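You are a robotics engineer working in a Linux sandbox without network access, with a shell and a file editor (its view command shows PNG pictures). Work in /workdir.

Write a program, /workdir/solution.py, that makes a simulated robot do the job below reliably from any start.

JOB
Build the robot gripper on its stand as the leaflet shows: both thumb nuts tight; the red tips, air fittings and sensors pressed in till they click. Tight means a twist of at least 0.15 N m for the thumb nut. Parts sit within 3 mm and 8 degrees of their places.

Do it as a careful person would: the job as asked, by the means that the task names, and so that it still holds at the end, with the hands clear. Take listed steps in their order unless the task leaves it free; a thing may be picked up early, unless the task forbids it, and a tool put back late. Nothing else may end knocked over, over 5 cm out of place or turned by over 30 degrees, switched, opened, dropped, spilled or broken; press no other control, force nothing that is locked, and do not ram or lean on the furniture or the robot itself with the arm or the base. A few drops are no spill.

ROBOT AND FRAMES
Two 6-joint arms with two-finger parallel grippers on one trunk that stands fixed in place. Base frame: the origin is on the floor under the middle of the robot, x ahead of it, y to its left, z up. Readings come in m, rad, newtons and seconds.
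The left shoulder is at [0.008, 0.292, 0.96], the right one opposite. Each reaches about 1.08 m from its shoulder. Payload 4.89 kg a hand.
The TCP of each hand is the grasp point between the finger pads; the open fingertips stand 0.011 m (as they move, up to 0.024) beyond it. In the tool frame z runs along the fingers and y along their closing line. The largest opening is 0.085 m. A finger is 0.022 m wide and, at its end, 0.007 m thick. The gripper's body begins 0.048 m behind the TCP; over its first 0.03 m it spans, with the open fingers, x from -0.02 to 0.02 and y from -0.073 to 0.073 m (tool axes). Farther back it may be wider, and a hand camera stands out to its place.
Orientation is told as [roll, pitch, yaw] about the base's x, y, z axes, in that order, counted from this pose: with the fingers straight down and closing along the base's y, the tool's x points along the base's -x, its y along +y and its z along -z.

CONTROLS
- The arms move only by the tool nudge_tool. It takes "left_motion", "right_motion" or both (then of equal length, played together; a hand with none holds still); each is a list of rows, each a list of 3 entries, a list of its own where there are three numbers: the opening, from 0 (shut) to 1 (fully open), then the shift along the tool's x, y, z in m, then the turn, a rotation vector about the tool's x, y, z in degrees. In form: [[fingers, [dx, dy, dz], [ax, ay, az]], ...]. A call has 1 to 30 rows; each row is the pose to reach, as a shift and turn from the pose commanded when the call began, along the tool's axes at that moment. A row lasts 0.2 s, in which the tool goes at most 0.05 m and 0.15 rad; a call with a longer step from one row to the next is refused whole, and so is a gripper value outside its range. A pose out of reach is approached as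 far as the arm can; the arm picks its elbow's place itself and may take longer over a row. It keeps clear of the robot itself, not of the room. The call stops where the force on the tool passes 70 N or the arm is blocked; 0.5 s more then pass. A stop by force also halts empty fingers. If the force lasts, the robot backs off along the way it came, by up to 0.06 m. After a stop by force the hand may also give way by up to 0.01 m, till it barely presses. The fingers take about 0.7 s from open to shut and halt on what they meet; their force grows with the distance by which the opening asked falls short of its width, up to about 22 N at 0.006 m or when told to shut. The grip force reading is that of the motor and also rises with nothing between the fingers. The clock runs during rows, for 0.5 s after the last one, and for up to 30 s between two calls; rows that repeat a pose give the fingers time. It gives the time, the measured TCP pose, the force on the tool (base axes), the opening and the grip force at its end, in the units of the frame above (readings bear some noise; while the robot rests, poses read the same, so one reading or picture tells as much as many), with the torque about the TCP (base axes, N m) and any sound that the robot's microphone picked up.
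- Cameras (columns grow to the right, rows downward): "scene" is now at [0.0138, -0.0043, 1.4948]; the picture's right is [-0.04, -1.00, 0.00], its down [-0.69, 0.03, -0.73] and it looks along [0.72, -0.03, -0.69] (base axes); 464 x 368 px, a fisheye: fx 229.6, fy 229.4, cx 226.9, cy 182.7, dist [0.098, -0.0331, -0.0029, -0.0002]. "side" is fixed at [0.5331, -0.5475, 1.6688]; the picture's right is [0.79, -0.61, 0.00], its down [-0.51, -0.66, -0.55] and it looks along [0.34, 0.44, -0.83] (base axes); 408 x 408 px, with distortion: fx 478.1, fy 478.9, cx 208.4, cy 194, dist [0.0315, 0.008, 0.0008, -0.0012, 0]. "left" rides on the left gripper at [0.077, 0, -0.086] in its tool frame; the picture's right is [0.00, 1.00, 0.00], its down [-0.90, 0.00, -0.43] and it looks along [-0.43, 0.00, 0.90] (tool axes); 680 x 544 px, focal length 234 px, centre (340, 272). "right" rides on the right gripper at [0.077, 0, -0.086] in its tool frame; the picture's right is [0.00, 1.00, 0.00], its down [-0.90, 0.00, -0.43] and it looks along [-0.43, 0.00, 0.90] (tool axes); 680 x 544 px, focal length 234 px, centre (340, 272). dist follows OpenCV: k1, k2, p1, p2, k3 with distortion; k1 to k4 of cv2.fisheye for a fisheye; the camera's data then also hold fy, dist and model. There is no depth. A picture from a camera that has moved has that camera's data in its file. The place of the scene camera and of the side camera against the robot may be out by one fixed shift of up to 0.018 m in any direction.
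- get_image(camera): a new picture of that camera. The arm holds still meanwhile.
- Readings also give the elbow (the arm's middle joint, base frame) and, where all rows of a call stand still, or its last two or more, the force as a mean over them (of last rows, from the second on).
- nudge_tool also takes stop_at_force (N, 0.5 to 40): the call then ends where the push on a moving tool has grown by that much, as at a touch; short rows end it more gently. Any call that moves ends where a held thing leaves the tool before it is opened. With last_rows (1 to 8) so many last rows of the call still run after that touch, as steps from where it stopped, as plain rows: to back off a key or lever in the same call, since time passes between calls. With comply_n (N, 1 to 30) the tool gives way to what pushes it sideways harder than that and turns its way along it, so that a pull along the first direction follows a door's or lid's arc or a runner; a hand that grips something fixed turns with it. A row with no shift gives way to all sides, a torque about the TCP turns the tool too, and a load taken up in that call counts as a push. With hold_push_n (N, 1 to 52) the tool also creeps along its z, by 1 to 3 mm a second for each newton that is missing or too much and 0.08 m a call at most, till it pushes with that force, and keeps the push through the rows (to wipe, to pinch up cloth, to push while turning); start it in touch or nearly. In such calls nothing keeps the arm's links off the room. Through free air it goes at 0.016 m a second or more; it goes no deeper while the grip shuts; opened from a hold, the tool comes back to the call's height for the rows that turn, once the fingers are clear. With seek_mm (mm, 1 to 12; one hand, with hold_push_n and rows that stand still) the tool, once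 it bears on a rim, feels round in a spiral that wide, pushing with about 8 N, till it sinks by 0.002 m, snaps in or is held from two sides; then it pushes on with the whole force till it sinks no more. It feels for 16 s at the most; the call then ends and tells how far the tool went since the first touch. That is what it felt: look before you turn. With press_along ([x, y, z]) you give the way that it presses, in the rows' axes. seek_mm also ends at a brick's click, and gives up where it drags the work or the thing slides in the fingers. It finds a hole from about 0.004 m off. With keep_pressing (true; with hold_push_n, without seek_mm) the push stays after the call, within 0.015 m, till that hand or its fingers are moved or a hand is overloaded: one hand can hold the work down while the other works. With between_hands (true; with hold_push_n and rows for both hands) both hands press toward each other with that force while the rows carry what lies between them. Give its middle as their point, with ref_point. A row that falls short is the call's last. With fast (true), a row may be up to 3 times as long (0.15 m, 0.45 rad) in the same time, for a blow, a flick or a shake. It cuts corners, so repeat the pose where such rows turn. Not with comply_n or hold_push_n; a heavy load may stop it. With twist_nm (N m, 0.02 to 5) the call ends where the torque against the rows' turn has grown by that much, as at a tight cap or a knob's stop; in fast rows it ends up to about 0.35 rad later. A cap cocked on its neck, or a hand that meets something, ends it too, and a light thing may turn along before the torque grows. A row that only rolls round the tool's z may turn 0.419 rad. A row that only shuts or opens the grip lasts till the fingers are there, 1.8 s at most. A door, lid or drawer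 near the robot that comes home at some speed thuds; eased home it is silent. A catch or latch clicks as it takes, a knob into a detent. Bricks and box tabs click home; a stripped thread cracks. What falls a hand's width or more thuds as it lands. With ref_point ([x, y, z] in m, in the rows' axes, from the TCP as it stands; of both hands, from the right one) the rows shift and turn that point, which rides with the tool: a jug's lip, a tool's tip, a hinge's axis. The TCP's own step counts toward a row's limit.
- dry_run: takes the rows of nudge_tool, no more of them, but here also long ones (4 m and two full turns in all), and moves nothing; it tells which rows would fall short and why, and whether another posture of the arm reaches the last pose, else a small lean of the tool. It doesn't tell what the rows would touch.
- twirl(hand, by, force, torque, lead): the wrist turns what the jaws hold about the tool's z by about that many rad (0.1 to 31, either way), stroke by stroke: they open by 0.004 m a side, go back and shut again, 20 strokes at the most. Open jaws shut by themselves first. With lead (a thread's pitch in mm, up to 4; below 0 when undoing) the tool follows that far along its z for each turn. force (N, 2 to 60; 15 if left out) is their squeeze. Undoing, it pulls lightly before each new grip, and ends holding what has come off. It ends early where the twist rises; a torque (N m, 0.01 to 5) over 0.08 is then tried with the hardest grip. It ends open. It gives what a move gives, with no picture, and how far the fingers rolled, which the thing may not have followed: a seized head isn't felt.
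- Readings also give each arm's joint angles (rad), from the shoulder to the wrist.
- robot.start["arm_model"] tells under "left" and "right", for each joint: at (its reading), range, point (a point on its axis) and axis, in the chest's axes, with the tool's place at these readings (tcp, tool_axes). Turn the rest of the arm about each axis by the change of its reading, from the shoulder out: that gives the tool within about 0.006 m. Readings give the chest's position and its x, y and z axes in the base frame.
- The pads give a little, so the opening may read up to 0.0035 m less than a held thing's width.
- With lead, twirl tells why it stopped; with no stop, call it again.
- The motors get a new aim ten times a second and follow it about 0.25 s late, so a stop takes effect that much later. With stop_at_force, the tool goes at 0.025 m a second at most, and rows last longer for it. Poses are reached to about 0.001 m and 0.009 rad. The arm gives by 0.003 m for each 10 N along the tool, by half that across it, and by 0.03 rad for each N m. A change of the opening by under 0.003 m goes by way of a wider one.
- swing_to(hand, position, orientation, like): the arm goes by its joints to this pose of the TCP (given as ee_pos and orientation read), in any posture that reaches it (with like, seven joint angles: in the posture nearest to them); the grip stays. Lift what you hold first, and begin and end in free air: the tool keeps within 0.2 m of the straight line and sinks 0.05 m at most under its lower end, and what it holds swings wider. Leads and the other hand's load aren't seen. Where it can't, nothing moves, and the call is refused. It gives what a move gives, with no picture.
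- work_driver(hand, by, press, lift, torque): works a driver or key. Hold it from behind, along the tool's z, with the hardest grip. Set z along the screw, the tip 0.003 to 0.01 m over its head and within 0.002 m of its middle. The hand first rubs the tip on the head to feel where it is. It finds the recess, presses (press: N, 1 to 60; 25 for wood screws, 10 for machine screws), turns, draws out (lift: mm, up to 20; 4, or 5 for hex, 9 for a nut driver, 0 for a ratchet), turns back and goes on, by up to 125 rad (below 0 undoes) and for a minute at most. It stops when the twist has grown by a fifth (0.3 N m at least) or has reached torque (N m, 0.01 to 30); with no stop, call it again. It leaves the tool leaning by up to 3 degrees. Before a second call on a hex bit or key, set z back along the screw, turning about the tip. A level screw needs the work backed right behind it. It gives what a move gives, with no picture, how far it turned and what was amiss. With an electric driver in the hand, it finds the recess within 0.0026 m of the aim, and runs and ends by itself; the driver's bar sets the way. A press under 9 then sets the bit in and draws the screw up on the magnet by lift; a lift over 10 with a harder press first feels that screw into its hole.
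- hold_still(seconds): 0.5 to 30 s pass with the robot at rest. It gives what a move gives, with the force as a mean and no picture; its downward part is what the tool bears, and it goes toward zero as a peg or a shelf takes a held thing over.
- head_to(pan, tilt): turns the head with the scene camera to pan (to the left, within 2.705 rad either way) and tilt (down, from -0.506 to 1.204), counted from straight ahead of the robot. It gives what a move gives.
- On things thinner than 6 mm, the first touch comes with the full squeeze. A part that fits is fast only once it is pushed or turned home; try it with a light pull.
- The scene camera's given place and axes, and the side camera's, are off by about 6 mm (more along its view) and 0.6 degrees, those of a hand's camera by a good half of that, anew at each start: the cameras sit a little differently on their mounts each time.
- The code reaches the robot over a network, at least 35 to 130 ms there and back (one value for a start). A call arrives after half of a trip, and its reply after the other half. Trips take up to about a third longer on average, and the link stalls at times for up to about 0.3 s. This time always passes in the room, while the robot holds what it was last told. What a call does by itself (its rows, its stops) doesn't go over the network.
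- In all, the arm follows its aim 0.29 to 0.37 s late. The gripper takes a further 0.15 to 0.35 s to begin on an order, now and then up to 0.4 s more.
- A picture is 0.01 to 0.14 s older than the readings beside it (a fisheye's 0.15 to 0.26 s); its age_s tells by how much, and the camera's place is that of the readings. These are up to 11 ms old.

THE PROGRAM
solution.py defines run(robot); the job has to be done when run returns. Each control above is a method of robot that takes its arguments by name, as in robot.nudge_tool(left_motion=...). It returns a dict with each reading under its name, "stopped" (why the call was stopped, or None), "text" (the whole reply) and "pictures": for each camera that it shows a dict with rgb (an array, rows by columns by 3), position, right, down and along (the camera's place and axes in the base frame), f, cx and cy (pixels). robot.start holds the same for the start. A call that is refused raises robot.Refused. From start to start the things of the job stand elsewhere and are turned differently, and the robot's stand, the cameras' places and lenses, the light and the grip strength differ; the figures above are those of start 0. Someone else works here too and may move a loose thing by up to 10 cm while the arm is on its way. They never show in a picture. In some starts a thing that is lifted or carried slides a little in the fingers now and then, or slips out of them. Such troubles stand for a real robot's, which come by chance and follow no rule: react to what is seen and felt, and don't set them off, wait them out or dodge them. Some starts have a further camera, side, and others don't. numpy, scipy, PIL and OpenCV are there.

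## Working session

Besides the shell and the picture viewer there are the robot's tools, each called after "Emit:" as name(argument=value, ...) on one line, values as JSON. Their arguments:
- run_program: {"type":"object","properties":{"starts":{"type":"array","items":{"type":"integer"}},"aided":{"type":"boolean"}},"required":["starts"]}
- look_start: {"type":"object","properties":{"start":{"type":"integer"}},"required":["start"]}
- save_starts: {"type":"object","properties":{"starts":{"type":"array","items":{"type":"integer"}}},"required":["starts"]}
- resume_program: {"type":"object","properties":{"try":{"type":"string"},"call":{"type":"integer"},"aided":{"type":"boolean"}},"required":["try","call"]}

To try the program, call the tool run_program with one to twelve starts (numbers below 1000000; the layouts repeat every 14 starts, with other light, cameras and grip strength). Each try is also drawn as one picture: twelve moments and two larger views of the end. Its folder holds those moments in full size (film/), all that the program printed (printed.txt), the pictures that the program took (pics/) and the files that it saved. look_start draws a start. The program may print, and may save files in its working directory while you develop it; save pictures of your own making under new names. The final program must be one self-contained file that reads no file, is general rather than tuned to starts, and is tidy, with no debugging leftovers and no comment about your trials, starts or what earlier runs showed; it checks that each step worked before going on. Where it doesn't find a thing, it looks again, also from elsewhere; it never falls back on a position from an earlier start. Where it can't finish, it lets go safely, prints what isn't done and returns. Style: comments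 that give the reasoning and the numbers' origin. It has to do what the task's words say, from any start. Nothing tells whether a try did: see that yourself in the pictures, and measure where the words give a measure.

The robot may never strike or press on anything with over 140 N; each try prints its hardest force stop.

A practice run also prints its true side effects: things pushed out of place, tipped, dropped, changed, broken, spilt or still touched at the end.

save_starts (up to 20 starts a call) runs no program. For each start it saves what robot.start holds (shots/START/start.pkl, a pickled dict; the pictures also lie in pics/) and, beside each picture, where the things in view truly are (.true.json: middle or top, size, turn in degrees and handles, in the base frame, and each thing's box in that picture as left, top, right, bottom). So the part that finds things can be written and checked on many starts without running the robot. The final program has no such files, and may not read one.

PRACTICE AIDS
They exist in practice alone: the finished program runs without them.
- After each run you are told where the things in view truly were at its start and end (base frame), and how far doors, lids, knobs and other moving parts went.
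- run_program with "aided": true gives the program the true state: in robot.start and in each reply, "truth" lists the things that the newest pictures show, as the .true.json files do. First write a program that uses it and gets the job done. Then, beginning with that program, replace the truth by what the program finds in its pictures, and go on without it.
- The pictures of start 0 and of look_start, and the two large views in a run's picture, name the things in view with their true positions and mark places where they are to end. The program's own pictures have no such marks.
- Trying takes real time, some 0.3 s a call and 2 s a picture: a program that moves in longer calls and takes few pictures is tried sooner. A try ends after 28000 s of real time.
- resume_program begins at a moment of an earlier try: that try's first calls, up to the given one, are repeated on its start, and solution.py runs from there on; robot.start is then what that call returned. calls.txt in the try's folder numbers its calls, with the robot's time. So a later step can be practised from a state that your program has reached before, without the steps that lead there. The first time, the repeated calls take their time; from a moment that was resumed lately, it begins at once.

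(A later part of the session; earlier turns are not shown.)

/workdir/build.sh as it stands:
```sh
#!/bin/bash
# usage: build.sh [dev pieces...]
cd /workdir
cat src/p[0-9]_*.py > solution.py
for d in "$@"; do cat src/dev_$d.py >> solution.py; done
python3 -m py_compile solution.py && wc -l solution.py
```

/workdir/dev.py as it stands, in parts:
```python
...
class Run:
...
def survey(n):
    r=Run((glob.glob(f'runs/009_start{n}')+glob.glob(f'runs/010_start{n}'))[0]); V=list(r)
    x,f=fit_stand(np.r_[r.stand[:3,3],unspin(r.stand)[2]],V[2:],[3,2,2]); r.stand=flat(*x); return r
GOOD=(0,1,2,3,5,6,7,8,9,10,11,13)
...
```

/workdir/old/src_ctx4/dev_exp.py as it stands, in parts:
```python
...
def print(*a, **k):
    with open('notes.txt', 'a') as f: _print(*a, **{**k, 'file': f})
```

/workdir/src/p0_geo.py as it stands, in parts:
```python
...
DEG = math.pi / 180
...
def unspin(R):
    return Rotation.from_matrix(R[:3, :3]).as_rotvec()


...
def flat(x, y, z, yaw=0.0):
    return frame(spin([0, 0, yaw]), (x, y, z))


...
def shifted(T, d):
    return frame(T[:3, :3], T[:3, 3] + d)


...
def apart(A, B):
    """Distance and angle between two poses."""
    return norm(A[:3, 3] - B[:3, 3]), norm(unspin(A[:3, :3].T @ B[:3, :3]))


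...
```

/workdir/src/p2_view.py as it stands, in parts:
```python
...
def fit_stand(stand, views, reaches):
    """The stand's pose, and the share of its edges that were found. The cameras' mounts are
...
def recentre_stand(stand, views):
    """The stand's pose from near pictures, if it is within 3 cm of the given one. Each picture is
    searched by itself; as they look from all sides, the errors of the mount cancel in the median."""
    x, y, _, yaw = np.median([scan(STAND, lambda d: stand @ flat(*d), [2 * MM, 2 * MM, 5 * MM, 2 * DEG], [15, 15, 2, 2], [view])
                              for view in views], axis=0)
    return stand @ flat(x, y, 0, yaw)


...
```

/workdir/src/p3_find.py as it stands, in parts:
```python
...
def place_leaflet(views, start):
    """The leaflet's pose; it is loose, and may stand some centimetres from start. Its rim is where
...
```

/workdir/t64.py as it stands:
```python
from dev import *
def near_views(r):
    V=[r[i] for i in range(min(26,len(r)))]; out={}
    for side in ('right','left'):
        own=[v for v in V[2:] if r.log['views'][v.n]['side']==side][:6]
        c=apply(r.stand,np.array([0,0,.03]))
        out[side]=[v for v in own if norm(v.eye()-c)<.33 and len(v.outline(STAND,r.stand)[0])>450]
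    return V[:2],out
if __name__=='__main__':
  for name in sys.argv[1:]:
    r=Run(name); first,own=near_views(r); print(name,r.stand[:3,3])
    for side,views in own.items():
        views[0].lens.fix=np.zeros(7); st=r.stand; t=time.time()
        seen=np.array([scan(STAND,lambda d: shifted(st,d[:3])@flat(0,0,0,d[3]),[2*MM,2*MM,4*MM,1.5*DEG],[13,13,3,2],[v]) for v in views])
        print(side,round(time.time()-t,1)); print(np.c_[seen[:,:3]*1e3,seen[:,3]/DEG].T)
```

```bash
cd /workdir && cat src/p4_arm.py src/p6_plan.py
```

```text
# ---------------------------------------------------------------- the arms

# Links from robot.start["arm_model"]: upper arm, forearm, the wrist's offset toward the robot's
# middle, the step between its last two joints, and from there to the TCP.
UPPER, FORE, OFFSET, STEP, TO_TCP = 0.425, 0.392, 0.134, 0.1, 0.242
ROLL_LIMIT = 2.9        # the last joint ends at 3.05 rad
FULL = 0.085            # the widest opening
ROW_SHIFT, ROW_TURN = 0.045, 0.133  # a little under what a row may do


def tip_depth(width):
    """How far the fingertips stand beyond the TCP: 11 mm open, 24 mm shut. They swing on 57 mm links."""
    return math.sqrt(57.15 ** 2 - (37.06 - (FULL - width) / MM / 2) ** 2) * MM - 32.8 * MM


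@functools.lru_cache(maxsize=64)
def gripper_balls(width):
    """Balls (x, y, z, radius; tool frame) that cover the gripper at this opening, and its camera."""
    half, tip = width / MM / 2, tip_depth(width) / MM
    # Cuts through a finger: distance from its tip, half its breadth, its inner and outer face.
    cuts = np.array([(0, 11, half, half + 7.5), (6, 11, half, half + 14), (33, 11, half, half + 17),
                     (37, 19.5, half, half + 20), (51, 19.5, half * 0.7, half + 32),
                     (63, 20, 0, min(half + 44, 75)), (tip + 78, 20, 0, 62 + half * 0.3)])
    balls = []
    for back in (0, 3, 6, 11, 16, 21, 27, 33, 37, 44, 51, 57, 63, 72, 82, 92):
        breadth, inner, outer = (np.interp(back, cuts[:, 0], c) for c in cuts.T[1:])
        rim = [(x, y) for x in np.linspace(-breadth, breadth, 5) for y in (inner, outer)]
        rim += [(x, y) for x in (-breadth, breadth) for y in spaced(inner, outer, 12)]
        balls += [(x, y * side, tip - back, 0) for x, y in rim for side in (-1, 1)]
    balls += [(0, 0, z, 44) for z in (-112, -150, -195, -242, -268)]
    balls += [(82, y, -98, 29) for y in (-8, 8)] + [(55, 0, -112, 24)]
    return np.array(balls) * MM


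def swept_balls(a, b):
    """The same for fingers that go from the opening a to b."""
    return np.vstack([gripper_balls(w) for w in np.linspace(a, b, 1 + round(abs(b - a) / 0.025 + 0.4))])


def gap(balls, solids):
    """The smallest distance between balls and solids, as far as it is under 0.1 m."""
    low, high = balls[:, :3].min(0), balls[:, :3].max(0)
    near = depth_in(solids, (low + high)[None] / 2)[0] < norm(high - low) / 2 + balls[:, 3].max() + 0.1
    return min(0.1, (depth_in(solids[near], balls[:, :3]) - balls[:, 3:]).min()) if near.any() else 0.1


def balls_at(T, balls):
    return np.c_[apply(T, balls[:, :3]), balls[:, 3]]


class Hand:
    """One arm: what it can reach, where it is, and its moves."""

    def __init__(self, robot, side):
        self.robot, self.side = robot, side
        self.outward = 1 if side == "left" else -1
        self.shoulder = np.add(robot.start["chest position"], robot.start["arm_model"][side]["point"][0])
        self.lens = Lens(robot.start["pictures"][side])
        self.load = self.hold = None    # the part in the fingers, and its pose in the tool's frame
        self.read(robot.start)
        self.resync(self.pose, 0.3 * MM, 0.05 * DEG)
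        self.opening = self.width

    def read(self, reply):
        turn = Rotation.from_euler("xyz", reply[self.side + "_orientation"]).as_matrix()
        self.pose = frame(turn @ DOWN, reply[self.side + "_ee_pos"])
        self.width = reply[self.side + "_width"]
        self.force, self.torque = (np.array(reply[f"{self.side}_wrist_{name}"]) for name in ("force", "torque"))
        self.reply = reply
        if self.load:
            self.load.pose = self.pose @ self.hold

    def balls(self):
        """Balls that cover the gripper and its load."""
        if self.load:
            return np.vstack([gripper_balls(self.width), balls_at(self.hold, self.load.kind.balls)])
        return swept_balls(self.opening, self.width)

    def finger_solids(self):
        """The two fingers, which hide a part of what they hold."""
        half, tip, fingers = self.width / MM / 2 + 0.3, tip_depth(self.width) / MM, Shape()
        for a in (-1, 1):
            fingers.prism(rect(-12, 12, *sorted((a * half, a * (half + 16)))), tip - 70, tip + 0.5)
        return fingers.solids_at(self.pose)

    # -- kinematics

    def posture(self, T):
        """For a pose of the TCP, or a stack of them: the arm's length to spare, its heading, its
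        last joint's angle, and the way to the second wrist joint in the arm's plane."""
        x, y, z, p = np.moveaxis(T[..., :3, :], -1, 0)
        wrist = p - TO_TCP * z - self.shoulder
        heading = np.arctan2(wrist[..., 1], wrist[..., 0]) \
            + self.outward * np.arcsin(OFFSET / np.maximum(OFFSET, norm(wrist[..., :2], axis=-1)))
        across = np.stack([-np.sin(heading), np.cos(heading), 0 * heading], -1)
        step = unit(np.cross(z, across))
        span = wrist - STEP * step + self.outward * OFFSET * across
        return UPPER + FORE - norm(span, axis=-1), heading, np.arctan2((step * y).sum(-1), -(step * x).sum(-1)), span

    def slack(self, T):
        """Reach to spare at a pose; below 0 where the arm can't take it, would be folded tight, or
        would have the gripper swung out under its own forearm, by over 50 degrees."""
        spare, heading, roll, _ = self.posture(T)
        swing = self.outward * (T[..., 1, 2] * np.cos(heading) - T[..., 0, 2] * np.sin(heading))
        return np.where((np.abs(roll) < ROLL_LIMIT) & (spare < 0.53) & (swing < math.sin(50 * DEG)), spare, -1.0)

    def link_balls(self, T):
        spare, heading, _, span = self.posture(T)
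        out = self.outward * np.array([-math.sin(heading), math.cos(heading), 0])
        length, along = min(norm(span), UPPER + FORE), unit(span)
        x = (length ** 2 + UPPER ** 2 - FORE ** 2) / (2 * length)
        lift = unit(UP - along[2] * along)
        elbow = self.shoulder + x * along + math.sqrt(max(0, UPPER ** 2 - x ** 2)) * lift
        first = self.shoulder + span
        second, third = first - OFFSET * out, T[:3, 3] - TO_TCP * T[:3, 2]
        joints = [first + 0.025 * out, (first + second) / 2, second, (second + third) / 2]
        return np.array([[*p, 0.048] for p in joints + list(spaced(elbow, first, 0.06))] + [[*elbow, 0.07]])

    def clearance(self, T, solids, balls):
        return min(gap(balls_at(T, balls), solids), gap(self.link_balls(T), solids))

    def line(self, A, B, stride=ROW_SHIFT, angle=ROW_TURN):
        """Poses from A to B in such steps, turning the way round that the last joint allows."""
        (yaw_a, lean_a), (yaw_b, lean_b) = yaw_and_lean(A), yaw_and_lean(B)
        (_, head_a, roll_a, _), (_, head_b, roll_b, _) = self.posture(A), self.posture(B)
        about = head_b - head_a - (roll_b - roll_a)
        turn = about + wrap(yaw_b - yaw_a - about)
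        shift = B[:3, 3] - A[:3, 3]
        rows = max(1, math.ceil(max(norm(shift) / stride, math.hypot(turn, norm(lean_b - lean_a)) / angle)))
        return [frame(tool_axes(yaw_a + k * turn, lean_a + k * (lean_b - lean_a)), A[:3, 3] + k * shift)
                for k in np.arange(1, rows + 1) / rows]

    # -- moves

    def resync(self, aim, shift, turn):
        """Starts anew to reckon the commanded pose, from which rows count, and how unsure it is."""
        self.aim, self.doubt = aim, np.diag([shift ** 2] * 3 + [turn ** 2] * 3)

    def track(self, end, slow):
        """A Kalman filter for the commanded pose. The arm rests about 0.6 mm beside it after a slow
        move and 1.4 mm after a quick one; its error of angle changes only in long moves."""
        step, drift = inv(self.aim) @ end, inv(end) @ self.pose
        R, way = step[:3, :3].T, norm(step[:3, 3]) + 0.2 * norm(unspin(step))
        A = np.block([[R, -R @ np.cross(np.eye(3), step[:3, 3])], [0 * R, R]])
        P = A @ self.doubt @ A.T + np.diag([0.25 * MM] * 3 + [0.01 * DEG] * 3) ** 2
        noise = np.diag([(0.6 if slow or way < 0.015 else 1.4) * MM] * 3 + [(0.25 if way > 0.1 else 1) * DEG] * 3) ** 2
        gain = P @ inv(P + noise)
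        self.aim, self.doubt = end @ twist(gain @ np.r_[drift[:3, 3], unspin(drift)]), P - gain @ P

    def play(self, poses, **options):
        """One call of nudge_tool through these poses. Returns why it was stopped, or None."""
        steps = [inv(self.aim) @ T for T in poses]
        rows = [[min(1.0, self.opening / FULL), T[:3, 3].tolist(), np.degrees(unspin(T)).tolist()] for T in steps]
        self.read(self.robot.nudge_tool(**{self.side + "_motion": rows}, **options))
        stopped, end = self.reply["stopped"], poses[-1]
        (distance, angle), turning = apart(end, self.pose), apart(end, self.aim)[1] > DEG
        moving = any(sum(apart(T, self.aim)) > 1e-6 for T in poses)
        if "now the measured" in (stopped or "") or (stopped and turning) or angle > 2.5 * DEG:
            self.resync(self.pose, MM, 0.2 * DEG)
        elif "hold_push_n" in options:      # it leaves the commanded pose about 0.55 mm deeper for each newton
            self.resync(frame(end[:3, :3], self.pose[:3, 3] - max(0, self.force[2]) * 0.55 * MM * UP), 2 * MM, 0.15 * DEG)
        elif stopped or (moving and distance > 8 * MM):
            self.resync(frame(end[:3, :3], self.pose[:3, 3]), 1.5 * MM, 0.15 * DEG)
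        elif moving:
            self.track(end, "stop_at_force" in options)
        LOG.setdefault('moves', []).append((self.side, end, self.pose, stopped, list(options), len(poses), apart(inv(steps[-1]), np.eye(4)), self.force, self.reply['text'], LOG['calls']))
        if self.load and ("left the tool" in (stopped or "") or self.width < self.opening + 1.5 * MM):
            name, self.load = self.load.kind.name, None
            raise Trouble(f"the {name} slipped out of the fingers")
        return stopped

    def follow(self, poses):
        """Goes through poses in free air, in calls of at most 20 rows (under half a turn)."""
        while poses:
            part = poses[:math.ceil(len(poses) / math.ceil(len(poses) / 20))]
            distance, angle = apart(self.aim, part[0])
            if distance > 0.049 or angle > 0.148:
                part = self.line(self.aim, part[0])[:20]
            else:
                poses = poses[len(part):]
            stopped = self.play(part)
            if stopped or apart(self.pose, part[-1])[0] > 0.015:
                raise Trouble(f"the {self.side} arm {stopped or 'fell short of its aim'}")

    def go(self, T):
        self.follow(self.line(self.aim, T))

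    def rise(self, height, way=UP):
        """Straight away from where the hand is, as far as it can."""
        self.play(self.line(self.aim, shifted(self.pose, height * way)))

    def ease(self, T, row, force):
        """Straight to T in rows of this length, but only till a touch. Returns whether there was one."""
        poses = self.line(self.aim, T, row, ROW_TURN * row / ROW_SHIFT)
        return any(self.play(poses[i:i + 30], stop_at_force=force) for i in range(0, len(poses), 30))

    def home_in(self, T):
        """Takes out what the arm missed of T; short slow moves end nearer to their aim."""
        for _ in range(3):
            if apart(self.pose, T)[0] < 0.9 * MM or self.play([T, T], stop_at_force=6):
                break

    def push(self, force, distance, direction, **options):
        """Presses on for as long as this distance takes at 16 mm a second, and a second more."""
        rows = int(np.clip(distance / (3 * MM), 0, 25)) + 5
        self.play([self.aim] * rows, hold_push_n=force, press_along=(direction @ self.aim[:3, :3]).tolist(), **options)

    def set_opening(self, opening):
        self.opening = opening
        self.play([self.aim])

    def twirl(self, **options):
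        """One call of twirl, which ends with open fingers. Returns why it was stopped, or None."""
        self.load = None
        self.read(self.robot.twirl(hand=self.side, **options))
        self.resync(self.pose, 2 * MM, 0.4 * DEG)
        self.opening = self.width
        return self.reply["stopped"]

    def view(self):
        return View(self.lens, self.pose, self.robot.get_image(camera=self.side)["pictures"][self.side]["rgb"])


# ---------------------------------------------------------------- choosing grips

HOVER = 0.055           # from this far over its grip a hand looks at a part
STEEPEST = 61 * DEG     # leaning more, the gripper's body would meet the table


class Grip:
    """One way to hold a kind of part: the TCP's pose in the part's frame."""

    def __init__(self, pose, width, cost, family):
        self.pose, self.width, self.cost, self.family = pose, width, cost, family
        self.corners = apply(pose, np.array([[x, 0, tip_depth(width)] for x in (-11 * MM, 11 * MM)]))


@functools.lru_cache(maxsize=None)
def grips_of(kind, spare):
    """Grips from all round each pair of faces. The more of the faces the pads (22 x 36 mm, less
    a rim) cover, and the nearer to their middle line, the less a grip costs: a patch 12 mm across
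    keeps a part from swivelling, one under 3.5 mm is not used."""
    grips = []
    for index, (width, heights, breadth, own, extra) in enumerate([*kind.faces, *(kind.spare if spare else ())]):
        patch = np.array([(x, 0, z) for x in spaced(-breadth / 2, breadth / 2, 2) for z in spaced(*heights, 0.5)])
        centre, height = patch.mean(0), np.ptp(heights)
        asides = (0, -4, 4, -7.5, 7.5) if breadth < 40 else (0, -12, 12, -24, 24)
        angles = [0] if kind.ways == 0 and own[2, 2] < 0.5 else np.r_[-180:179:15 if spare else 7.5, -3, 3] * DEG
        for angle, aside in itertools.product(angles, asides):
            R = spin([0, math.pi + angle, 0])
            side, forward = R[:, 0], R[:, 2]
            depths = np.arange(-9, np.ptp(patch @ forward) / 2 + 3, 1.4 if spare else 0.7)
            behind = depths[:, None] - (patch - centre) @ forward
            shares = ((behind > 0.3) & (behind < 34) & (np.abs((patch - centre) @ side - aside) < 10)).mean(1)
            for depth, share in zip(depths, shares):
                held = max(share * height, math.sqrt(share * height * breadth))
                if held > 3.5:
                    pose = own @ frame(R, (centre + depth * forward + aside * side) * MM - tip_depth(width * MM) * forward)
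                    cost = 1.5 * max(0, 1 - held / min(12, height)) ** 2 + 0.3 * (1 - share) ** 2 + 0.03 * abs(aside)
                    grips.append(Grip(pose, width * MM, cost + extra - 0.002 * depth, (index, angle, aside)))
    if kind.ways == 1:      # no turn of the part stands in for half a turn of the hand
        grips += [Grip(g.pose @ flat(0, 0, 0, math.pi), g.width, g.cost, g.family + (1,)) for g in grips]
    return sorted(grips, key=lambda g: g.cost)


# How a hand stands to take or leave a part: the tool's pose, its opening and its way out.
Stance = collections.namedtuple("Stance", "cost tool opening way")


class Carry:
    """One planned pick and place. It is final if it ends in the part's place in the gripper, and
    doubtful if the part must be looked at afterwards to know how it lies."""

    def __init__(self, thing, cost, hand, grip, pick, place, final, doubtful):
        self.thing, self.hand, self.grip, self.pick, self.place = thing, hand, grip, pick, place
        self.cost, self.final, self.doubtful = cost + pick.cost + place.cost, final, doubtful
        self.start, self.end = pick.tool @ inv(grip.pose), place.tool @ inv(grip.pose)      # the part's poses


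class Planner:
    """Plans how one part gets from where it lies to its place; coming are parts not yet mounted
    that are to count as if they were. From an awkward place a part is taken by any faces, with the
    jaws aslant if need be, and drawn out along the fingers. As a last resort the jaws come in askew
    by 10 or 20 degrees and turn it as they shut."""

    def __init__(self, cell, thing, coming=(), awkward=False, askew=False):
        self.cell, self.thing, self.kind, self.awkward, self.askew = cell, thing, thing.kind, awkward or askew, askew
        coming = [thing] if askew else coming
        self.solids = {hand: np.concatenate([cell.solids(hand, thing)] + [t.solids() for t in coming]) for hand in cell.hands}
        self.picks = {}     # the stances found so far at the start

    def stance(self, hand, grip, poses, rise, spares):
        """The best Stance for this grip on the part at any of poses, with room to rise from there.
        The opening is wider than the part by one of spares."""
        tools, best, solids = poses @ grip.pose, None, self.solids[hand]
        costs = np.arccos(np.minimum(1, -tools[:, 2, 2])) ** 2 + 3 * np.abs(tools[:, 2, 1])
        for failed in self.cell.failed_picks:
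            costs += (norm(tools[:, :3, 3] - failed[:3, 3], axis=1) < 8 * MM) & (tools[:, :3, 1] @ failed[:3, 1] > 0.9)
        ways = -tools[:, :3, 2] if self.awkward else np.tile(UP, (len(tools), 1))
        risen = tools.copy()
        risen[:, :3, 3] += rise * ways
        slack = np.minimum(hand.slack(tools), hand.slack(risen))
        costs += np.where(slack > SLACK, 25 * np.maximum(0, 0.025 - slack) + 0.02 * np.abs(hand.posture(tools)[2]), np.inf)
        for i in np.argsort(costs):
            if costs[i] >= (best.cost if best else np.inf):
                break
            for spare in spares:
                opening = min(FULL, grip.width + spare)
                balls = np.vstack([balls_at(shifted(tools[i], out * ways[i]), gripper_balls(opening))
                                   for out in ((0, rise / 3, rise) if self.awkward else (0,))])
                room = gap(balls, solids[1:])       # all but the table
                total = costs[i] + 150 * max(0, 4 * MM - room) + 40 * (spares[0] - spare)
                if room > MM and balls[:, 2].min() > self.cell.stand[2, 3] and (not best or total < best.cost) \
                        and gap(hand.link_balls(tools[i]), solids) > 0.01:
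                    best = Stance(total, tools[i], opening, ways[i])
                if room > 4 * MM or room < (spares[-1] - spare) / 2:
                    break
        return best

    def carry(self, start, ends, rise=None, steepest=STEEPEST):
        """The best Carry from the pose start to one of ends, or None. With a rise, the end is the
        part's place in the gripper, and it is lowered so far into it."""
        kind, final, turns = self.kind, rise is not None, self.kind.turns()
        starts = start @ kind.turns(5 if self.askew else 3 if self.awkward else 15)
        if self.askew:
            pivot = flat(*apply(start, kind.middle))
            starts = np.concatenate([pivot @ flat(0, 0, 0, a * DEG) @ inv(pivot) @ starts for a in (-20, -10, 10, 20)])
        ends = np.concatenate([T @ turns[turns[:, 2, 2] > 0] for T in ends])
        floor, slant = self.cell.stand[2, 3] + 1.4 * MM, 0.7 if self.awkward else 0.14
        options, taken = [], {}
        for grip in grips_of(kind, self.awkward):
            # Of grips that differ only in depth, those 2.5 mm apart are enough.
            twins = taken.setdefault(grip.family, [])
            if final and (grip.corners[:, 2].min() < kind.free or grip.cost > 3) \
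                    or any(math.dist(grip.pose[:3, 3], p) < 2.5 * MM for p in twins):
                continue
            leans, usable = [], []
            for poses, limit in ((starts, STEEPEST), (ends, steepest)):
                upright = -poses[:, 2, :3] @ grip.pose[:3, 2]
                lowest = (poses[:, 2, :3] @ grip.corners.T).min(1) + poses[:, 2, 3]
                fits = (upright > math.cos(limit)) & (lowest > floor) & (np.abs(poses[:, 2, :3] @ grip.pose[:3, 1]) < slant)
                if not fits.any():
                    break
                leans.append(math.acos(min(1, upright[fits].max())))
                usable.append(fits)
            else:
                twins.append(grip.pose[:3, 3])
                cost = grip.cost + 2 * leans[1] * final
                options.append((cost + leans[0] ** 2 + leans[1] ** 2, cost, grip, *usable))
        best, doubtful = None, self.awkward or not (kind.reversible or self.thing.upright())
        wide = (22 * MM,) * self.awkward + (14 * MM, 9 * MM, 5 * MM)
        narrow = wide if self.awkward else (7 * MM, 4 * MM)
        for least, cost, grip, at_start, at_end in sorted(options, key=lambda o: o[0]):
            if best and best.cost <= least:
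                break
            if gap(balls_at(grip.pose, gripper_balls(grip.width + 1.5 * MM)), kind.shape.planes) < 0:
                continue
            for hand in self.cell.hands:
                key = hand, grip, start.tobytes()
                if key not in self.picks:
                    self.picks[key] = self.stance(hand, grip, starts[at_start], HOVER, wide)
                pick = self.picks[key]
                place = pick and self.stance(hand, grip, ends[at_end], rise if final else HOVER, narrow)
                if place and (not best or cost + pick.cost + place.cost < best.cost):
                    best = Carry(self.thing, cost, hand, grip, pick, place, final, doubtful)
        return best

    def spots(self):
        """Up to five roomy places on the table that the hands reach well, some way apart."""
        points = self.cell.open_points(0.02)
        solids = self.cell.solids(but=self.thing)[1:]
        edge = -np.max(points @ ROOM.solids_at(self.cell.stand)[0, :, :3].T - ROOM.solids_at(self.cell.stand)[0, :, 3], 1,
                       where=np.abs(ROOM.planes[0, :, 2]) < 0.5, initial=-1)
        room = np.minimum(depth_in(solids, points).min(1), edge - 0.02) - self.kind.size / 2
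        reach = np.array([norm(p[:2] - self.cell.nearer_hand(p).shoulder[:2]) for p in points])
        worth = np.minimum(room, 0.045) - np.maximum(0, reach - 0.8) - 0.03 * norm(points - self.thing.middle(), axis=1)
        worth[room < 0.015] = -1
        spots = []
        while worth.max() > -0.1 and len(spots) < 5:
            spots.append(points[worth.argmax()] - 5 * MM * UP)
            worth[norm(points - spots[-1], axis=1) < 0.09] = -1
        return spots

    def ferries(self, start, rests, yaws=range(0, 360, 30)):
        """Carries from the pose start to the best spots of the table, to lie there in one of these ways."""
        for spot in self.spots:
            carry = self.carry(start, [flat(*spot, yaw * DEG) @ T for T in rests
                                       for yaw in (yaws if self.kind.ways or abs(T[2, 2]) < 0.98 else [0])])
            if carry:
                yield carry

    def next_carry(self, goal, rise, steepest):
        """Straight to goal if a good grip serves both ends. Else by way of the table, where the
        part is stood upright to be gripped anew."""
        best = self.carry(self.thing.pose, [goal], rise, steepest)
        if not best or best.cost > 1.6:
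            for first in self.ferries(self.thing.pose, self.kind.rests[:1]):
                second = self.carry(first.end, [goal], rise, steepest)
                if second and (not best or 0.6 + 0.3 * first.cost + second.cost < best.cost):
                    return first
        return best

    def righting(self, start):
        """A carry after which the part lies upright, or more nearly so. Where the hand can't turn it
        all the way, it is set on an edge and falls the rest."""
        better = [T for T in self.kind.rests if T[2, 2] > self.kind.uprightness(start) + 0.15]
        for rests in filter(None, (better[:1], better[1:])):
            for ends in (rests, [T for rest in rests for T in self.kind.tilts(rest)]):
                carry = next(self.ferries(start, ends, range(0, 360, 60)), None) if ends else None
                if carry and carry.cost < 5:
                    return carry

    def into_the_open(self):
        """A carry to a free spot that rights the part, or else leaves it so that the next one can."""
        carry, others = self.righting(self.thing.pose), []
        for yaw in range(0, 360, 90):
            if carry:
                break
            others += itertools.islice(self.ferries(self.thing.pose, self.kind.rests, (yaw - 20, yaw + 20)), 1)
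            if others and (self.kind.uprightness(others[-1].end) > 0.98 or self.righting(others[-1].end)):
                carry = others[-1]
        return carry or min(others, key=lambda c: c.cost, default=None)
```

```bash
cd /workdir && sed -i 's/x,f=fit_stand(np.r_\[r.stand\[:3,3\],unspin(r.stand)\[2\]\],V\[2:\],\[3,2,2\]); r.stand=flat(\*x); return r/r.stand,f=fit_stand(r.stand,V[2:],[3,2,2]); return r/' dev.py && cat > t67.py <<'EOF'
from t64 import *
for name in sys.argv[1:]:
    r=Run(name); first,own=near_views(r)
    for v in first: v.lens.fix=np.zeros(7)
    (_,other),(found,best)=sorted(map(spot_stand,first),key=lambda s:s[0]); agreed=apart(best,other)[0]<.025
    st=shifted(best,agreed*(other-best)[:3,3]/2); leaf=place_leaflet(first,st@flat(0,.124,0)); line=f'{name} {found:.2f} {agreed} {st[:2,3]*1e3} leaf err {(leaf-r.log["leaflet"])[:2,3]*1e3}'
    for side,views in own.items():
        st=recentre_stand(st,views); st,f=fit_stand(st,views,(8,6,4,3,2,2)); line+=f' | {f:.2f} {st[:2,3]*1e3} {unspin(st)[2]/DEG:.2f}'
    print(line,flush=True)
EOF
(python3 t67.py 022_start14 022_start33 022_start29 022_start25 022_start17 021_start37 > /tmp/a.txt &  python3 t67.py 022_start52 022_start51 020_start21 020_start26 016_start7 016_start10 > /tmp/b.txt; wait); cat /tmp/a.txt /tmp/b.txt; ./build.sh log exp cap; cat src/dev_exp.py src/dev_cap.py
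```

```text
022_start14 0.80 True [850.545 -42.557] leaf err [16.369 -7.494] | 0.83 [854.908 -39.785] -89.38 | 0.72 [854.671 -39.989] -90.00
022_start33 0.73 True [851.589  57.594] leaf err [16.731 -2.393] | 0.82 [854.975  59.831] -90.10 | 0.79 [855.048  59.908] -90.36
022_start29 0.65 True [860.177 113.044] leaf err [ 5.503 -1.671] | 0.71 [854.725 109.979] -89.85 | 0.72 [854.948 109.985] -89.96
022_start25 0.70 True [849.198  11.21 ] leaf err [-7.488 -1.473] | 0.78 [854.854   9.908] -89.96 | 0.76 [854.774  10.143] -90.01
022_start17 0.75 True [847.169 163.391] leaf err [-4.377  2.055] | 0.80 [854.983 159.868] -90.11 | 0.84 [855.123 160.032] -89.79
021_start37 0.78 True [900.894 108.138] leaf err [-4.34  -3.239] | 0.81 [904.918 109.879] -89.96 | 0.83 [904.855 109.978] -90.11
022_start52 0.83 True [782.805  70.281] leaf err [-6.807 -1.212] | 0.83 [788.202  74.364] -134.72 | 0.85 [788.305  74.274] -134.52
022_start51 0.69 True [901.97  109.564] leaf err [-1.202  0.065] | 0.82 [904.747 110.107] -89.83 | 0.76 [904.726 110.101] -89.69
020_start21 0.71 True [717.168 140.665] leaf err [ 1.071 -5.087] | 0.71 [717.616 145.006] -134.77 | 0.81 [717.593 145.131] -135.14
020_start26 0.83 True [853.598  60.442] leaf err [-1.628  0.275] | 0.86 [854.773  60.133] -89.81 | 0.85 [854.9    59.994] -90.14
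016_start7 0.85 True [712.666 144.668] leaf err [ 0.768 -0.35 ] | 0.80 [717.555 144.981] -135.08 | 0.87 [717.652 144.948] -134.94
016_start10 0.75 True [781.192  72.431] leaf err [-1.413 -2.192] | 0.81 [788.284  74.672] -134.11 | 0.80 [788.296  74.575] -134.63
2247 solution.py
_mount = Worker.mount
def _logged_mount(self, step):
    i = self.steps.index(step)
    snapshot(self.cell, self.steps, i)
    note('#### step', i, 't', max(h.reply['t'] for h in self.cell.hands), 'cpu', time.process_time())
    _mount(self, step)
    if i == 19: snapshot(self.cell, self.steps, 20)
Worker.mount = _logged_mount
_clear = Worker.clear_stand
def _logged_clear(self):
    note('missing', [k.name for k in self.cell.missing()], 'cpu', time.process_time())
    snapshot(self.cell, self.steps, -1)
    _clear(self)
Worker.clear_stand = _logged_clear
_withdraw = Worker.withdraw
def _logged_withdraw(self):
    if self.cell.leaflet is not None: snapshot(self.cell, self.steps, 99)
    _withdraw(self)
    _print('UNDONE', [s.kind.name for s in self.steps if not s.thing][:1], 'calls', LOG['calls'])
Worker.withdraw = _logged_withdraw
_run = run
def run(robot):
    try:
        _run(Counted(robot))
    except Exception:
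        print(traceback.format_exc()); _print("EXC", traceback.format_exc()[-300:])
    dump()
T0, CAP = time.time(), 70 * 60
class TimeUp(Exception): pass
def _getattr(s, k):
    f = getattr(s.r, k)
    def g(**kw):
        if time.time() - T0 > CAP: raise TimeUp()
        LOG['calls'] += 1
        r = f(**kw)
        if k == 'get_image' and r.get('truth'): LOG.setdefault('truth', {})[len(LOG['views'])] = r['truth']
        return r
    return g
Counted.__getattr__ = _getattr
_recover = Worker.recover
def _logged_recover(self, carry, step):
    key = 1000 + LOG['calls']; snapshot(self.cell, self.steps, key); note('recover state', key, 'view', len(LOG['views']))
    _recover(self, carry, step)
    snapshot(self.cell, self.steps, 1000 + LOG['calls']); note('recovered state', 1000 + LOG['calls'], 'view', len(LOG['views']), 'cpu', time.process_time())
Worker.recover = _logged_recover
```

```bash
cd /workdir && cat build.sh; cat src/p8_act.py src/p7_job.py src/p9_run.py
```

```text
#!/bin/bash
# usage: build.sh [dev pieces...]
cd /workdir
cat src/p[0-9]_*.py > solution.py
for d in "$@"; do cat src/dev_$d.py >> solution.py; done
python3 -m py_compile solution.py && wc -l solution.py
# ---------------------------------------------------------------- handling parts

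LIFT = 28 * MM          # a part is carried at least this high: over the flat things, wherever they are
APPROACH = 12 * MM      # a part is brought in this far over its first touch
THREAD = 6.1 * MM       # a nut drops onto its stud till this far from tight; the pitch is 1 mm
TIGHT = 0.21            # N m; the job asks for 0.15, and the pads slide at 0.25 to 0.35
ROUNDING = 1.2 * MM     # a part's top lies about so far over its drawn edges
# How far a mounted part may sit from its place: shifts (mm) and turns (degrees) in its own axes.
# A rack can slide in the housing, and a finger leans on its rack.
PLAY = {RACK: ((2, 0.3, 0.3), (0.3, 0.3, 0.3)), FINGER: ((1.2, 0.7, 0.7), (3, 2, 1.5)), TIP: ((1, 1, 1), (2, 2, 2))}
NO_PLAY = (0.5, 0.5, 0.5), (0.5, 0.5, 0.5)


class Worker:
    """Does the steps, checks each, and makes good what goes wrong."""

    def __init__(self, cell, steps):
        self.cell, self.steps = cell, steps
        self.last_look = None       # the newest picture of the gripper being built

    def cover(self, hand, thing):
        """What can hide a part from a hand's camera."""
        return np.concatenate([self.cell.solids(but=thing)[2:], hand.finger_solids()]
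                              + ([hand.load.solids()] if hand.load and hand.load is not thing else []))

    def hover(self, hand, stance):
        """A pose over a stance, and an opening, with which the camera sees past the fingers."""
        solids, (_, tool, opening, way) = self.cell.solids(hand), stance
        for wide, height in itertools.product((FULL, opening + 0.025, opening), (HOVER, HOVER + 0.025, HOVER + 0.05)):
            T, wide = shifted(tool, height * way), min(wide, FULL)
            if hand.slack(T) > SLACK / 2 and hand.clearance(T, solids, swept_balls(opening, wide)) > 8 * MM:
                return T, wide
        return shifted(tool, HOVER * way), opening

    def pick(self, carry):
        hand, grip, thing, (_, planned, opening, way) = carry.hand, carry.grip, carry.thing, carry.pick
        thing.pose = carry.start
        above, hand.opening = self.hover(hand, carry.pick)
        self.cell.travel(hand, above)
        view = hand.view()
        there = not thing.sure or thing.confirm([view], self.cover(hand, thing)) > 0.35
        note("hover", view.n, *thing.dbg)
        if not there:
            raise Trouble(f"the {thing.kind.name} is no longer where it was")
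        tool = thing.pose @ grip.pose
        hand.set_opening(opening)
        hand.go(shifted(above, (tool - planned)[:3, 3] - 10 * MM * way) @ frame((inv(planned) @ tool)[:3, :3]))
        if hand.ease(tool, 5 * MM, 6):
            raise Trouble(f"the fingers met something on the way to the {thing.kind.name}")
        e = err(tool, hand.pose)
        hand.home_in(tool)
        hand.set_opening(max(0, grip.width - 10 * MM) * thing.sure)     # well past the 6 mm that give the full squeeze
        note("shut", hand.width / MM, e[:3], err(tool, hand.pose), hand.force, hand.reply[hand.side + "_grip_force"])
        if not (-4 * MM < hand.width - grip.width < 3 * MM if thing.sure else hand.width > 4 * MM):
            if hand.width < hand.opening + 1.5 * MM:
                self.cell.ghosts += [thing.middle()] * (not thing.sure)
            hand.set_opening(opening)
            raise Trouble(f"the fingers didn't get the {thing.kind.name}")
        # The pads centre the part and square it; only along them does it stay where it stood.
        off = inv(hand.pose) @ tool
        hand.load, hand.hold = thing, twist([off[0, 3], 0, off[2, 3], 0, unspin(off)[1], 0]) @ inv(grip.pose)
        if thing.sure:
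            hand.go(shifted(hand.aim, LIFT / way[2] * way))
        elif hand.ease(shifted(hand.aim, HOVER * way), 5 * MM, 15):
            hand.load = None
            hand.set_opening(opening)
            raise Trouble(f"the {thing.kind.name} is caught")

    def check_hold(self, hand):
        """Looks whether the load has slid down in the fingers. One picture tells that to about 1 mm;
        a swivel it tells only for the big parts."""
        thing, view, cover = hand.load, hand.view(), hand.finger_solids()
        pivot = flat(*hand.pose[:3, 3])

        def pose_of(x):
            return pivot @ frame(spin(x[3] * hand.pose[:3, 1]), x[:3]) @ inv(pivot) @ hand.pose @ hand.hold

        spread = [0.4 * MM, 0.4 * MM, MM, 0.05 if thing.kind.size > 0.1 else 1e-5]
        held = tip_depth(hand.width) - apply(hand.hold, thing.kind.shape.corners)[:, 2].min()
        x, match = max((fit(thing.kind.shape, pose_of, [0, 0, -slide, 0], spread, [view], (3, 2, 2), cover)
                        for slide in np.arange(0, max(MM, held), 3 * MM)), key=lambda f: f[1] + 5 * f[0][2])
        note("hold", view.n, match, x[:3] / MM, x[3] / DEG, hand.width / MM)
        LOG.setdefault('held', []).append((view.n, thing.kind.name, hand.hold))
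        if match > 0.45 and (x[2] < -2 * MM or abs(x[3]) > 1.5 * DEG):
            thing.pose = pose_of(x)
            hand.hold = inv(hand.pose) @ thing.pose
        return view

    def let_go(self, hand, opening, way=UP):
        hand.load = None
        hand.set_opening(min(FULL, max(opening, hand.width + 4 * MM)))
        hand.rise(0.04 if way[2] > 0.99 else HOVER, way)

    def set_down(self, hand, pose, stance, doubtful):
        """Lowers the load onto the table till it touches. In doubt, looks how it has come to lie."""
        thing = hand.load
        self.cell.travel(hand, raised(pose, LIFT) @ inv(hand.hold))
        self.check_hold(hand)
        if not hand.ease(raised(pose, 4 * MM) @ inv(hand.hold), 3 * MM, 5):
            hand.ease(raised(pose, (-3 if thing.sure else -8) * MM) @ inv(hand.hold), MM, 4)
        note("set", err(pose, thing.pose))
        thing.pose = frame(pose[:3, :3], np.r_[thing.pose[:2, 3], pose[2, 3]])
        self.let_go(hand, stance.opening, stance.way)
        if doubtful:
            self.cell.lose(thing, thing.middle())
            self.cell.search(thing.kind)
            note("relook", [(t.kind.name, (t.middle() / MM).round(), t.pose[2, :3].round(2), round(float(t.match), 2)) for t in self.cell.things[-1:]])

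    def enter(self, hand, step, goal):
        """Lowers the load into its place, feels for the hole if it meets the rim, and pushes it home.
        Returns how far it has stopped short, and whether it clicked."""
        axis, heard = goal[:3, 2], ""

        def tool_at(height):
            return shifted(goal, height * axis) @ inv(hand.hold)

        def short():
            return (hand.load.pose - goal)[:3, 3] @ axis - (THREAD if step.kind is NUT else 0)

        inside = short() < step.rise / 2        # it has slid down in the fingers
        touched = not inside and hand.ease(tool_at(step.rise + 3 * MM), 3 * MM, 5)
        if not (touched or inside):
            hand.home_in(tool_at(step.rise + 3 * MM))
            note("near", err(goal, hand.load.pose))
            touched = hand.ease(tool_at(step.rise - 4 * MM), MM, 5)
        note("enter", touched, err(goal, hand.load.pose), hand.force)
        for force, seek in ((8, touched), (10, True)) + ((20, False), (30, False)) * step.clicks:
            if force == 10 and step.clicks and short() < step.rise / 2:
                continue
            hand.push(force, short(), -axis, **({"seek_mm": 3} if seek else {}))
            heard += hand.reply["text"]
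            note("push", force, seek, (hand.reply['stopped'] or '')[:40], err(goal, hand.load.pose), hand.force, extras(hand.reply))
            if "snap" in heard if step.clicks else short() < 1.5 * MM:
                break
            if force >= 10 and short() > step.rise - 3 * MM:
                break
        return short(), "snap" in heard

    def tighten(self, hand, seat, grip):
        """Spins a nut down till it seats, then twists it 4 degrees past tight. Returns whether the wrist felt that.
        The hand creeps upward as it twirls, so each round begins at a set height."""
        def tool_at(turn, height):
            return raised(seat @ flat(0, 0, 0, turn) @ grip.pose, NUT.free - grip.corners[:, 2].min() + height)

        hand.load = None
        for _ in range(8):
            hand.set_opening(grip.width + 10 * MM)
            hand.go(tool_at(0, 2.5 * MM))       # one call takes the nut down by about 3 mm
            stopped = hand.twirl(by=31, torque=0.07, lead=1)
            note("twirl", stopped, err(tool_at(0, 0), hand.pose), hand.width / MM, extras(hand.reply))
            if "shut on nothing" in (stopped or ""):
                return False
            if stopped:
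                hand.set_opening(grip.width + 10 * MM)
                hand.go(tool_at(0.6, 0))
                hand.set_opening(0.0)
                # Short rows, since the arm stops a third of a second late.
                stopped = hand.play([tool_at(0.6 - 0.05 * i, 0) for i in range(1, 31)], twist_nm=TIGHT)
                note("twist", stopped, err(tool_at(0.6, 0), hand.pose), hand.width / MM, hand.force, hand.torque, extras(hand.reply))
                if "the torque grew" in (stopped or ""):
                    hand.play([hand.aim @ flat(0, 0, 0, 0.07)])
                    note("static", hand.torque)
                    return True
        return False

    def press(self, hand, thing, grip, high, force):
        """Presses on a part's top with the fingertips, from up to high over its place. Returns how
        far over its place it then stands; that is below 0 if nothing was there."""
        opening = grip.width - 6 * MM if thing.kind in (HOUSING, COVER, COLLAR) else 0.0     # astride a pin or stud
        tool, balls = thing.pose @ grip.pose, gripper_balls(opening)
        tool = next(raised(tool, h + ROUNDING) for h in np.arange(0.06, -0.03, -0.25 * MM)
                    if gap(balls_at(raised(tool, h), balls), thing.solids()) < 0)
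        hand.go(raised(tool, max(high + 15 * MM, hand.aim[2, 3] - tool[2, 3])))
        hand.set_opening(opening)
        hand.ease(raised(tool, high + 4 * MM), 3 * MM, 5)
        if hand.ease(raised(tool, -5 * MM), MM, 5):
            hand.push(force, high, -UP)
        over = hand.pose[2, 3] - tool[2, 3]
        note("press", over / MM, hand.force, extras(hand.reply))
        hand.rise(0.04)
        return over

    def insert(self, carry, step):
        """Mounts the part that the hand holds, and checks that it sits."""
        hand, thing, cell = carry.hand, carry.thing, self.cell
        cell.travel(hand, raised(carry.end, step.rise + APPROACH) @ inv(hand.hold))
        for _ in range(3):
            view, goal = self.check_hold(hand), carry.end
            if step.onto:       # the part it goes onto may have shifted
                base = copy.copy(step.onto.thing)
                base.refit([view, self.last_look], self.cover(hand, step.onto.thing), *PLAY[base.kind])
                note("base", *base.dbg, err(step.onto.goal(cell.stand), base.pose))
                goal = base.pose @ inv(step.onto.thing.pose) @ goal
            short, clicked = self.enter(hand, step, goal)
            if short < step.rise - 3 * MM - (THREAD if step.kind is NUT else 0):
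                break
            hand.go(raised(goal, step.rise + APPROACH) @ inv(hand.hold))
        else:
            raise Trouble(f"the {thing.kind.name} would not go into its place")
        if step.onto:       # feeling for the hole can drag the rack by 3.4 mm; it is slid back to the middle
            along, middle = cell.stand[:3, 0], (cell.stand @ step.ideal)[:3, 3]
            back = (middle - thing.pose[:3, 3]) @ along
            if abs(back) > MM:
                hand.play([hand.pose] + [shifted(hand.pose, back * along)] * 2)
                note("recentre", back / MM, (middle - thing.pose[:3, 3]) @ along / MM, hand.force)
            goal = shifted(goal, (middle - goal[:3, 3]) @ along * along)
        if step.kind is not NUT:
            self.let_go(hand, carry.place.opening)
        self.finish(carry, step, goal, short, clicked if step.clicks else short < 1.5 * MM)

    def finish(self, carry, step, goal, short, felt_home):
        """Sees to it that a part which has entered its place sits there. Unless both the feel and a
        picture say so, the fingertips press it home and measure its height."""
        hand, thing = carry.hand, carry.thing
        thing.pose = goal
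        if step.kind is NUT:
            tight, felt_home = self.tighten(hand, goal, carry.grip), False
            self.let_go(hand, carry.grip.width + 10 * MM)
            if not tight:
                raise Trouble("the thumb nut didn't get tight")
        above, hand.opening = self.hover(hand, carry.place._replace(tool=goal @ carry.grip.pose))
        hand.follow(hand.line(hand.aim, above) + [above] * 2)
        self.last_look = hand.view()
        LOG.setdefault('after', []).append((self.last_look.n, thing.kind.name, goal, True))
        seen = Thing(thing.kind, goal)
        there = seen.refit([self.last_look], self.cover(hand, thing), *PLAY.get(thing.kind, NO_PLAY))
        note("after", self.last_look.n, *seen.dbg)
        over = 0 if felt_home and there else self.press(hand, thing, carry.grip, max(0, short), 35 if step.clicks else 12)
        if abs(over) > (4 if felt_home and step.clicks else 2.5) * MM:
            raise Trouble(f"the {thing.kind.name} doesn't sit in its place")
        thing.pose = seen.pose if thing.kind in PLAY else goal
        thing.mounted, step.thing = True, thing

    def find_in_place(self, carry, step, views):
        """Whether a lost part is in its place, or part way into it; it then counts as found there."""
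        thing, goal, cover = carry.thing, carry.end, self.cell.solids()[2:]
        tries = [Thing(thing.kind, raised(goal, height)) for height in np.arange(0, step.rise + MM, 4 * MM)]
        for guess in tries:
            guess.pose = shifted(guess.pose, scan(thing.kind.shape, functools.partial(shifted, guess.pose),
                                                  [MM] * 3, (4, 4, 1) if step.onto else (1, 1, 1), views, cover))
            guess.refit(views, cover, (1, 1, 2), (4, 4, 1), (3, 2, 2))
        best = max(tries, key=lambda t: t.match)
        note("in place?", best.match, err(goal, best.pose))
        if best.match > 0.5 and all(norm(best.middle() - p) > 0.012 for p in self.cell.ghosts):
            thing.pose, thing.sure = best.pose, False
            self.cell.things.append(thing)
        return thing in self.cell.things

    def recover(self, carry, step):
        """After a mishap: puts what is still held on the table, or else looks what has become of the part."""
        hand, thing, cell = carry.hand, carry.thing, self.cell
        for pose, stance in [(carry.end, carry.place)] * (not carry.final) + [(carry.start, carry.pick)]:
            with contextlib.suppress(Trouble):
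                if hand.load:
                    return self.set_down(hand, pose, stance, True)
        if hand.load:
            raise Trouble(f"the {thing.kind.name} could not be put back")
        near = hand.pose[:3, 3]
        hand.rise(max(0.02, TABLE_Z + 0.11 - near[2]))
        if thing in cell.things:
            cell.lose(thing, near)
        views = cell.look_round(near)
        if carry.final and thing.kind in cell.missing() and norm((near - carry.place.tool[:3, 3])[:2]) < 0.04 \
                and self.find_in_place(carry, step, views):
            high = thing.pose[2, 3] - carry.end[2, 3]
            if step.pressed < 2:        # if pressing doesn't seat it, it is taken out again
                step.pressed += 1
                hand.opening = carry.place.opening
                cell.travel(hand, raised(carry.place.tool, high + 0.045))
                try:
                    self.finish(carry, step, carry.end, high, False)
                except Trouble as trouble:
                    note("TROUBLE", str(trouble))
                    return self.recover(carry, step)
        cell.search(thing.kind, views)
        note("found", [(t.kind.name, (t.middle() / MM).round(), t.pose[2, :3].round(2), round(t.match, 2)) for t in cell.things[-1:]])

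    def next_parts(self, step):
        """The parts that could serve a step. One that lies askew goes first: it may be in the way."""
        if not self.cell.loose(step.kind):
            self.cell.search(step.kind)
        things = self.cell.loose(step.kind)
        return [t for t in things if not t.sure] or things

    def carries(self, step, things):
        """What could be done next for a step, the most direct first."""
        cell, goal = self.cell, step.goal(self.cell.stand)
        things = sorted(things, key=lambda t: norm(t.middle() - goal[:3, 3]))
        for thing in things:
            if thing.sure:
                yield Planner(cell, thing).next_carry(goal, step.rise + APPROACH, step.steepest)
        for thing in things:
            yield Planner(cell, thing, awkward=True).into_the_open()
        for thing, other in sorted(itertools.product(things, cell.things), key=lambda p: norm(p[0].middle() - p[1].middle())):
            if other is not thing and other.kind in KINDS and not other.mounted \
                    and norm(thing.middle() - other.middle()) < 0.06 + (thing.kind.size + other.kind.size) / 2:
                yield Planner(cell, other, awkward=True).into_the_open()
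        for thing in things:
            carry = Planner(cell, thing, askew=True).into_the_open()
            thing.sure &= not carry
            yield carry

    def attempt(self, carry, step=None):
        note("==", carry.thing.kind.name, carry.hand.side, carry.final, carry.cost, carry.grip.family, carry.grip.corners[:, 2].min() / MM)
        try:
            self.pick(carry)
            if carry.final:
                self.insert(carry, step)
            else:
                self.set_down(carry.hand, carry.end, carry.place, carry.doubtful)
        except Trouble as trouble:
            note("TROUBLE", str(trouble), carry.hand.pose[:3, 3] / MM)
            self.cell.failed_picks.append(carry.pick.tool)
            self.recover(carry, step)

    def clear_stand(self):
        """Moves parts away from the stand that the growing gripper would make hard to take."""
        cell = self.cell
        for kind in KINDS:
            before = itertools.takewhile(lambda s: s.kind is not kind, self.steps)
            coming = [Thing(s.kind, s.goal(cell.stand)) for s in before]
            for thing in cell.loose(kind):
                if thing in cell.things and norm((thing.middle() - cell.stand[:3, 3])[:2]) < 0.15:
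                    later = next(Planner(cell, thing, coming).ferries(thing.pose, kind.rests[:1]), None)
                    if not later or later.cost > 1.5:
                        now = next(Planner(cell, thing).ferries(thing.pose, kind.rests[:1]), None)
                        if now and (not later or later.cost > now.cost + 0.7):
                            self.attempt(now)

    def mount(self, step):
        cell, name, relooks = self.cell, step.kind.name, 0
        for _ in range(20):
            things = self.next_parts(step)
            if not things:
                raise Trouble(f"a {name} was not found")
            carry = next(filter(None, self.carries(step, things)), None)
            if carry:
                self.attempt(carry, step)
            elif relooks == 4:
                raise Trouble(f"the {name} lies where neither hand can take it")
            else:       # perhaps they were misread
                relooks += 1
                note("NO CARRY", [(t.middle() / MM, t.pose[2, :3]) for t in things])
                for thing in things:
                    cell.ghosts += [thing.middle()] * (not thing.sure)
                    cell.lose(thing, thing.middle())
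            if step.thing:
                return
        raise Trouble(f"the {name} could not be mounted")

    def withdraw(self):
        """Lowers what is still held till it rests on something, lets go, and takes the hands away."""
        for hand in self.cell.hands:
            with contextlib.suppress(Trouble):
                if hand.load:
                    hand.ease(raised(hand.aim, TABLE_Z - hand.aim[2, 3]), 3 * MM, 4)
                    self.let_go(hand, FULL)
        for hand in self.cell.hands:
            with contextlib.suppress(Trouble):
                if self.cell.stand is not None:
                    self.cell.park(hand)


# ---------------------------------------------------------------- the job

class Step:
    """One part of the leaflet. place is its pose on the stand, or on the part of the step onto;
    rise how far over that it first meets a pin or a rim (mm); steepest how far the tool may lean."""

    def __init__(self, kind, x, y, z, yaw, rise, onto=None, steepest=35):
        self.kind, self.place, self.onto = kind, flat(x * MM, y * MM, z * MM, yaw * DEG), onto
        self.ideal = onto.ideal @ self.place if onto else self.place
        self.rise, self.steepest = rise * MM, steepest * DEG
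        self.clicks = kind in (TIP, SENSOR, FITTING)
        self.thing = None       # the part, once it is mounted
        self.pressed = 0        # how often it was found in its place after a mishap

    def goal(self, stand):
        return self.onto.thing.pose @ self.place if self.onto and self.onto.thing else stand @ self.ideal


def leaflet_steps():
    """The leaflet's steps 2 to 12 in their order (step 1 is the bare stand). Heights add up from the
    block's top, 30 mm over the table; the studs end at 103.5 mm."""
    sides = (1, -1)
    racks = [Step(RACK, 0, 15.05 * a, 62, 90 - 90 * a, 12) for a in sides]
    fingers = [Step(FINGER, 19.1, -6.4, 20.5, 0, 13.5, rack) for rack in racks]
    return [*(Step(DOWEL, 22 * a, 0, 14, 0, 16) for a in sides),
            Step(ADAPTER, 0, 0, 30, 0, 73.5), Step(HOUSING, 0, 0, 44, 0, 59.5),
            Step(PINION, 0, 0, 62, 0, 18), *racks, Step(COVER, 0, 0, 74, 0, 29.5),
            *(Step(COLLAR, 47 * a, 0, 82, 0, 21.5) for a in sides),
            *(Step(NUT, 47 * a, 0, 91, 0, 12.5, steepest=4) for a in sides), *fingers,
            *(Step(TIP, 0, -8.8, 44, 0, 16, finger) for finger in fingers),
            *(Step(FITTING, 74.7 * a, -13.9 * a, 48, 0, 14) for a in sides),
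            *(Step(SENSOR, 74.7 * a, 13.9 * a, 44, 0, 18) for a in sides)]




def run(robot):
    cell, steps = Cell(robot), leaflet_steps()
    worker = Worker(cell, steps)
    try:
        cell.survey()
        worker.clear_stand()
        for step in steps:
            worker.mount(step)
    except (Trouble, robot.Refused) as trouble:
        print("Stopped:", trouble)
    worker.withdraw()
    undone = [step.kind.name for step in steps if not step.thing]
    print("Not mounted: " + ", ".join(undone) if undone else "The gripper is built.")
```

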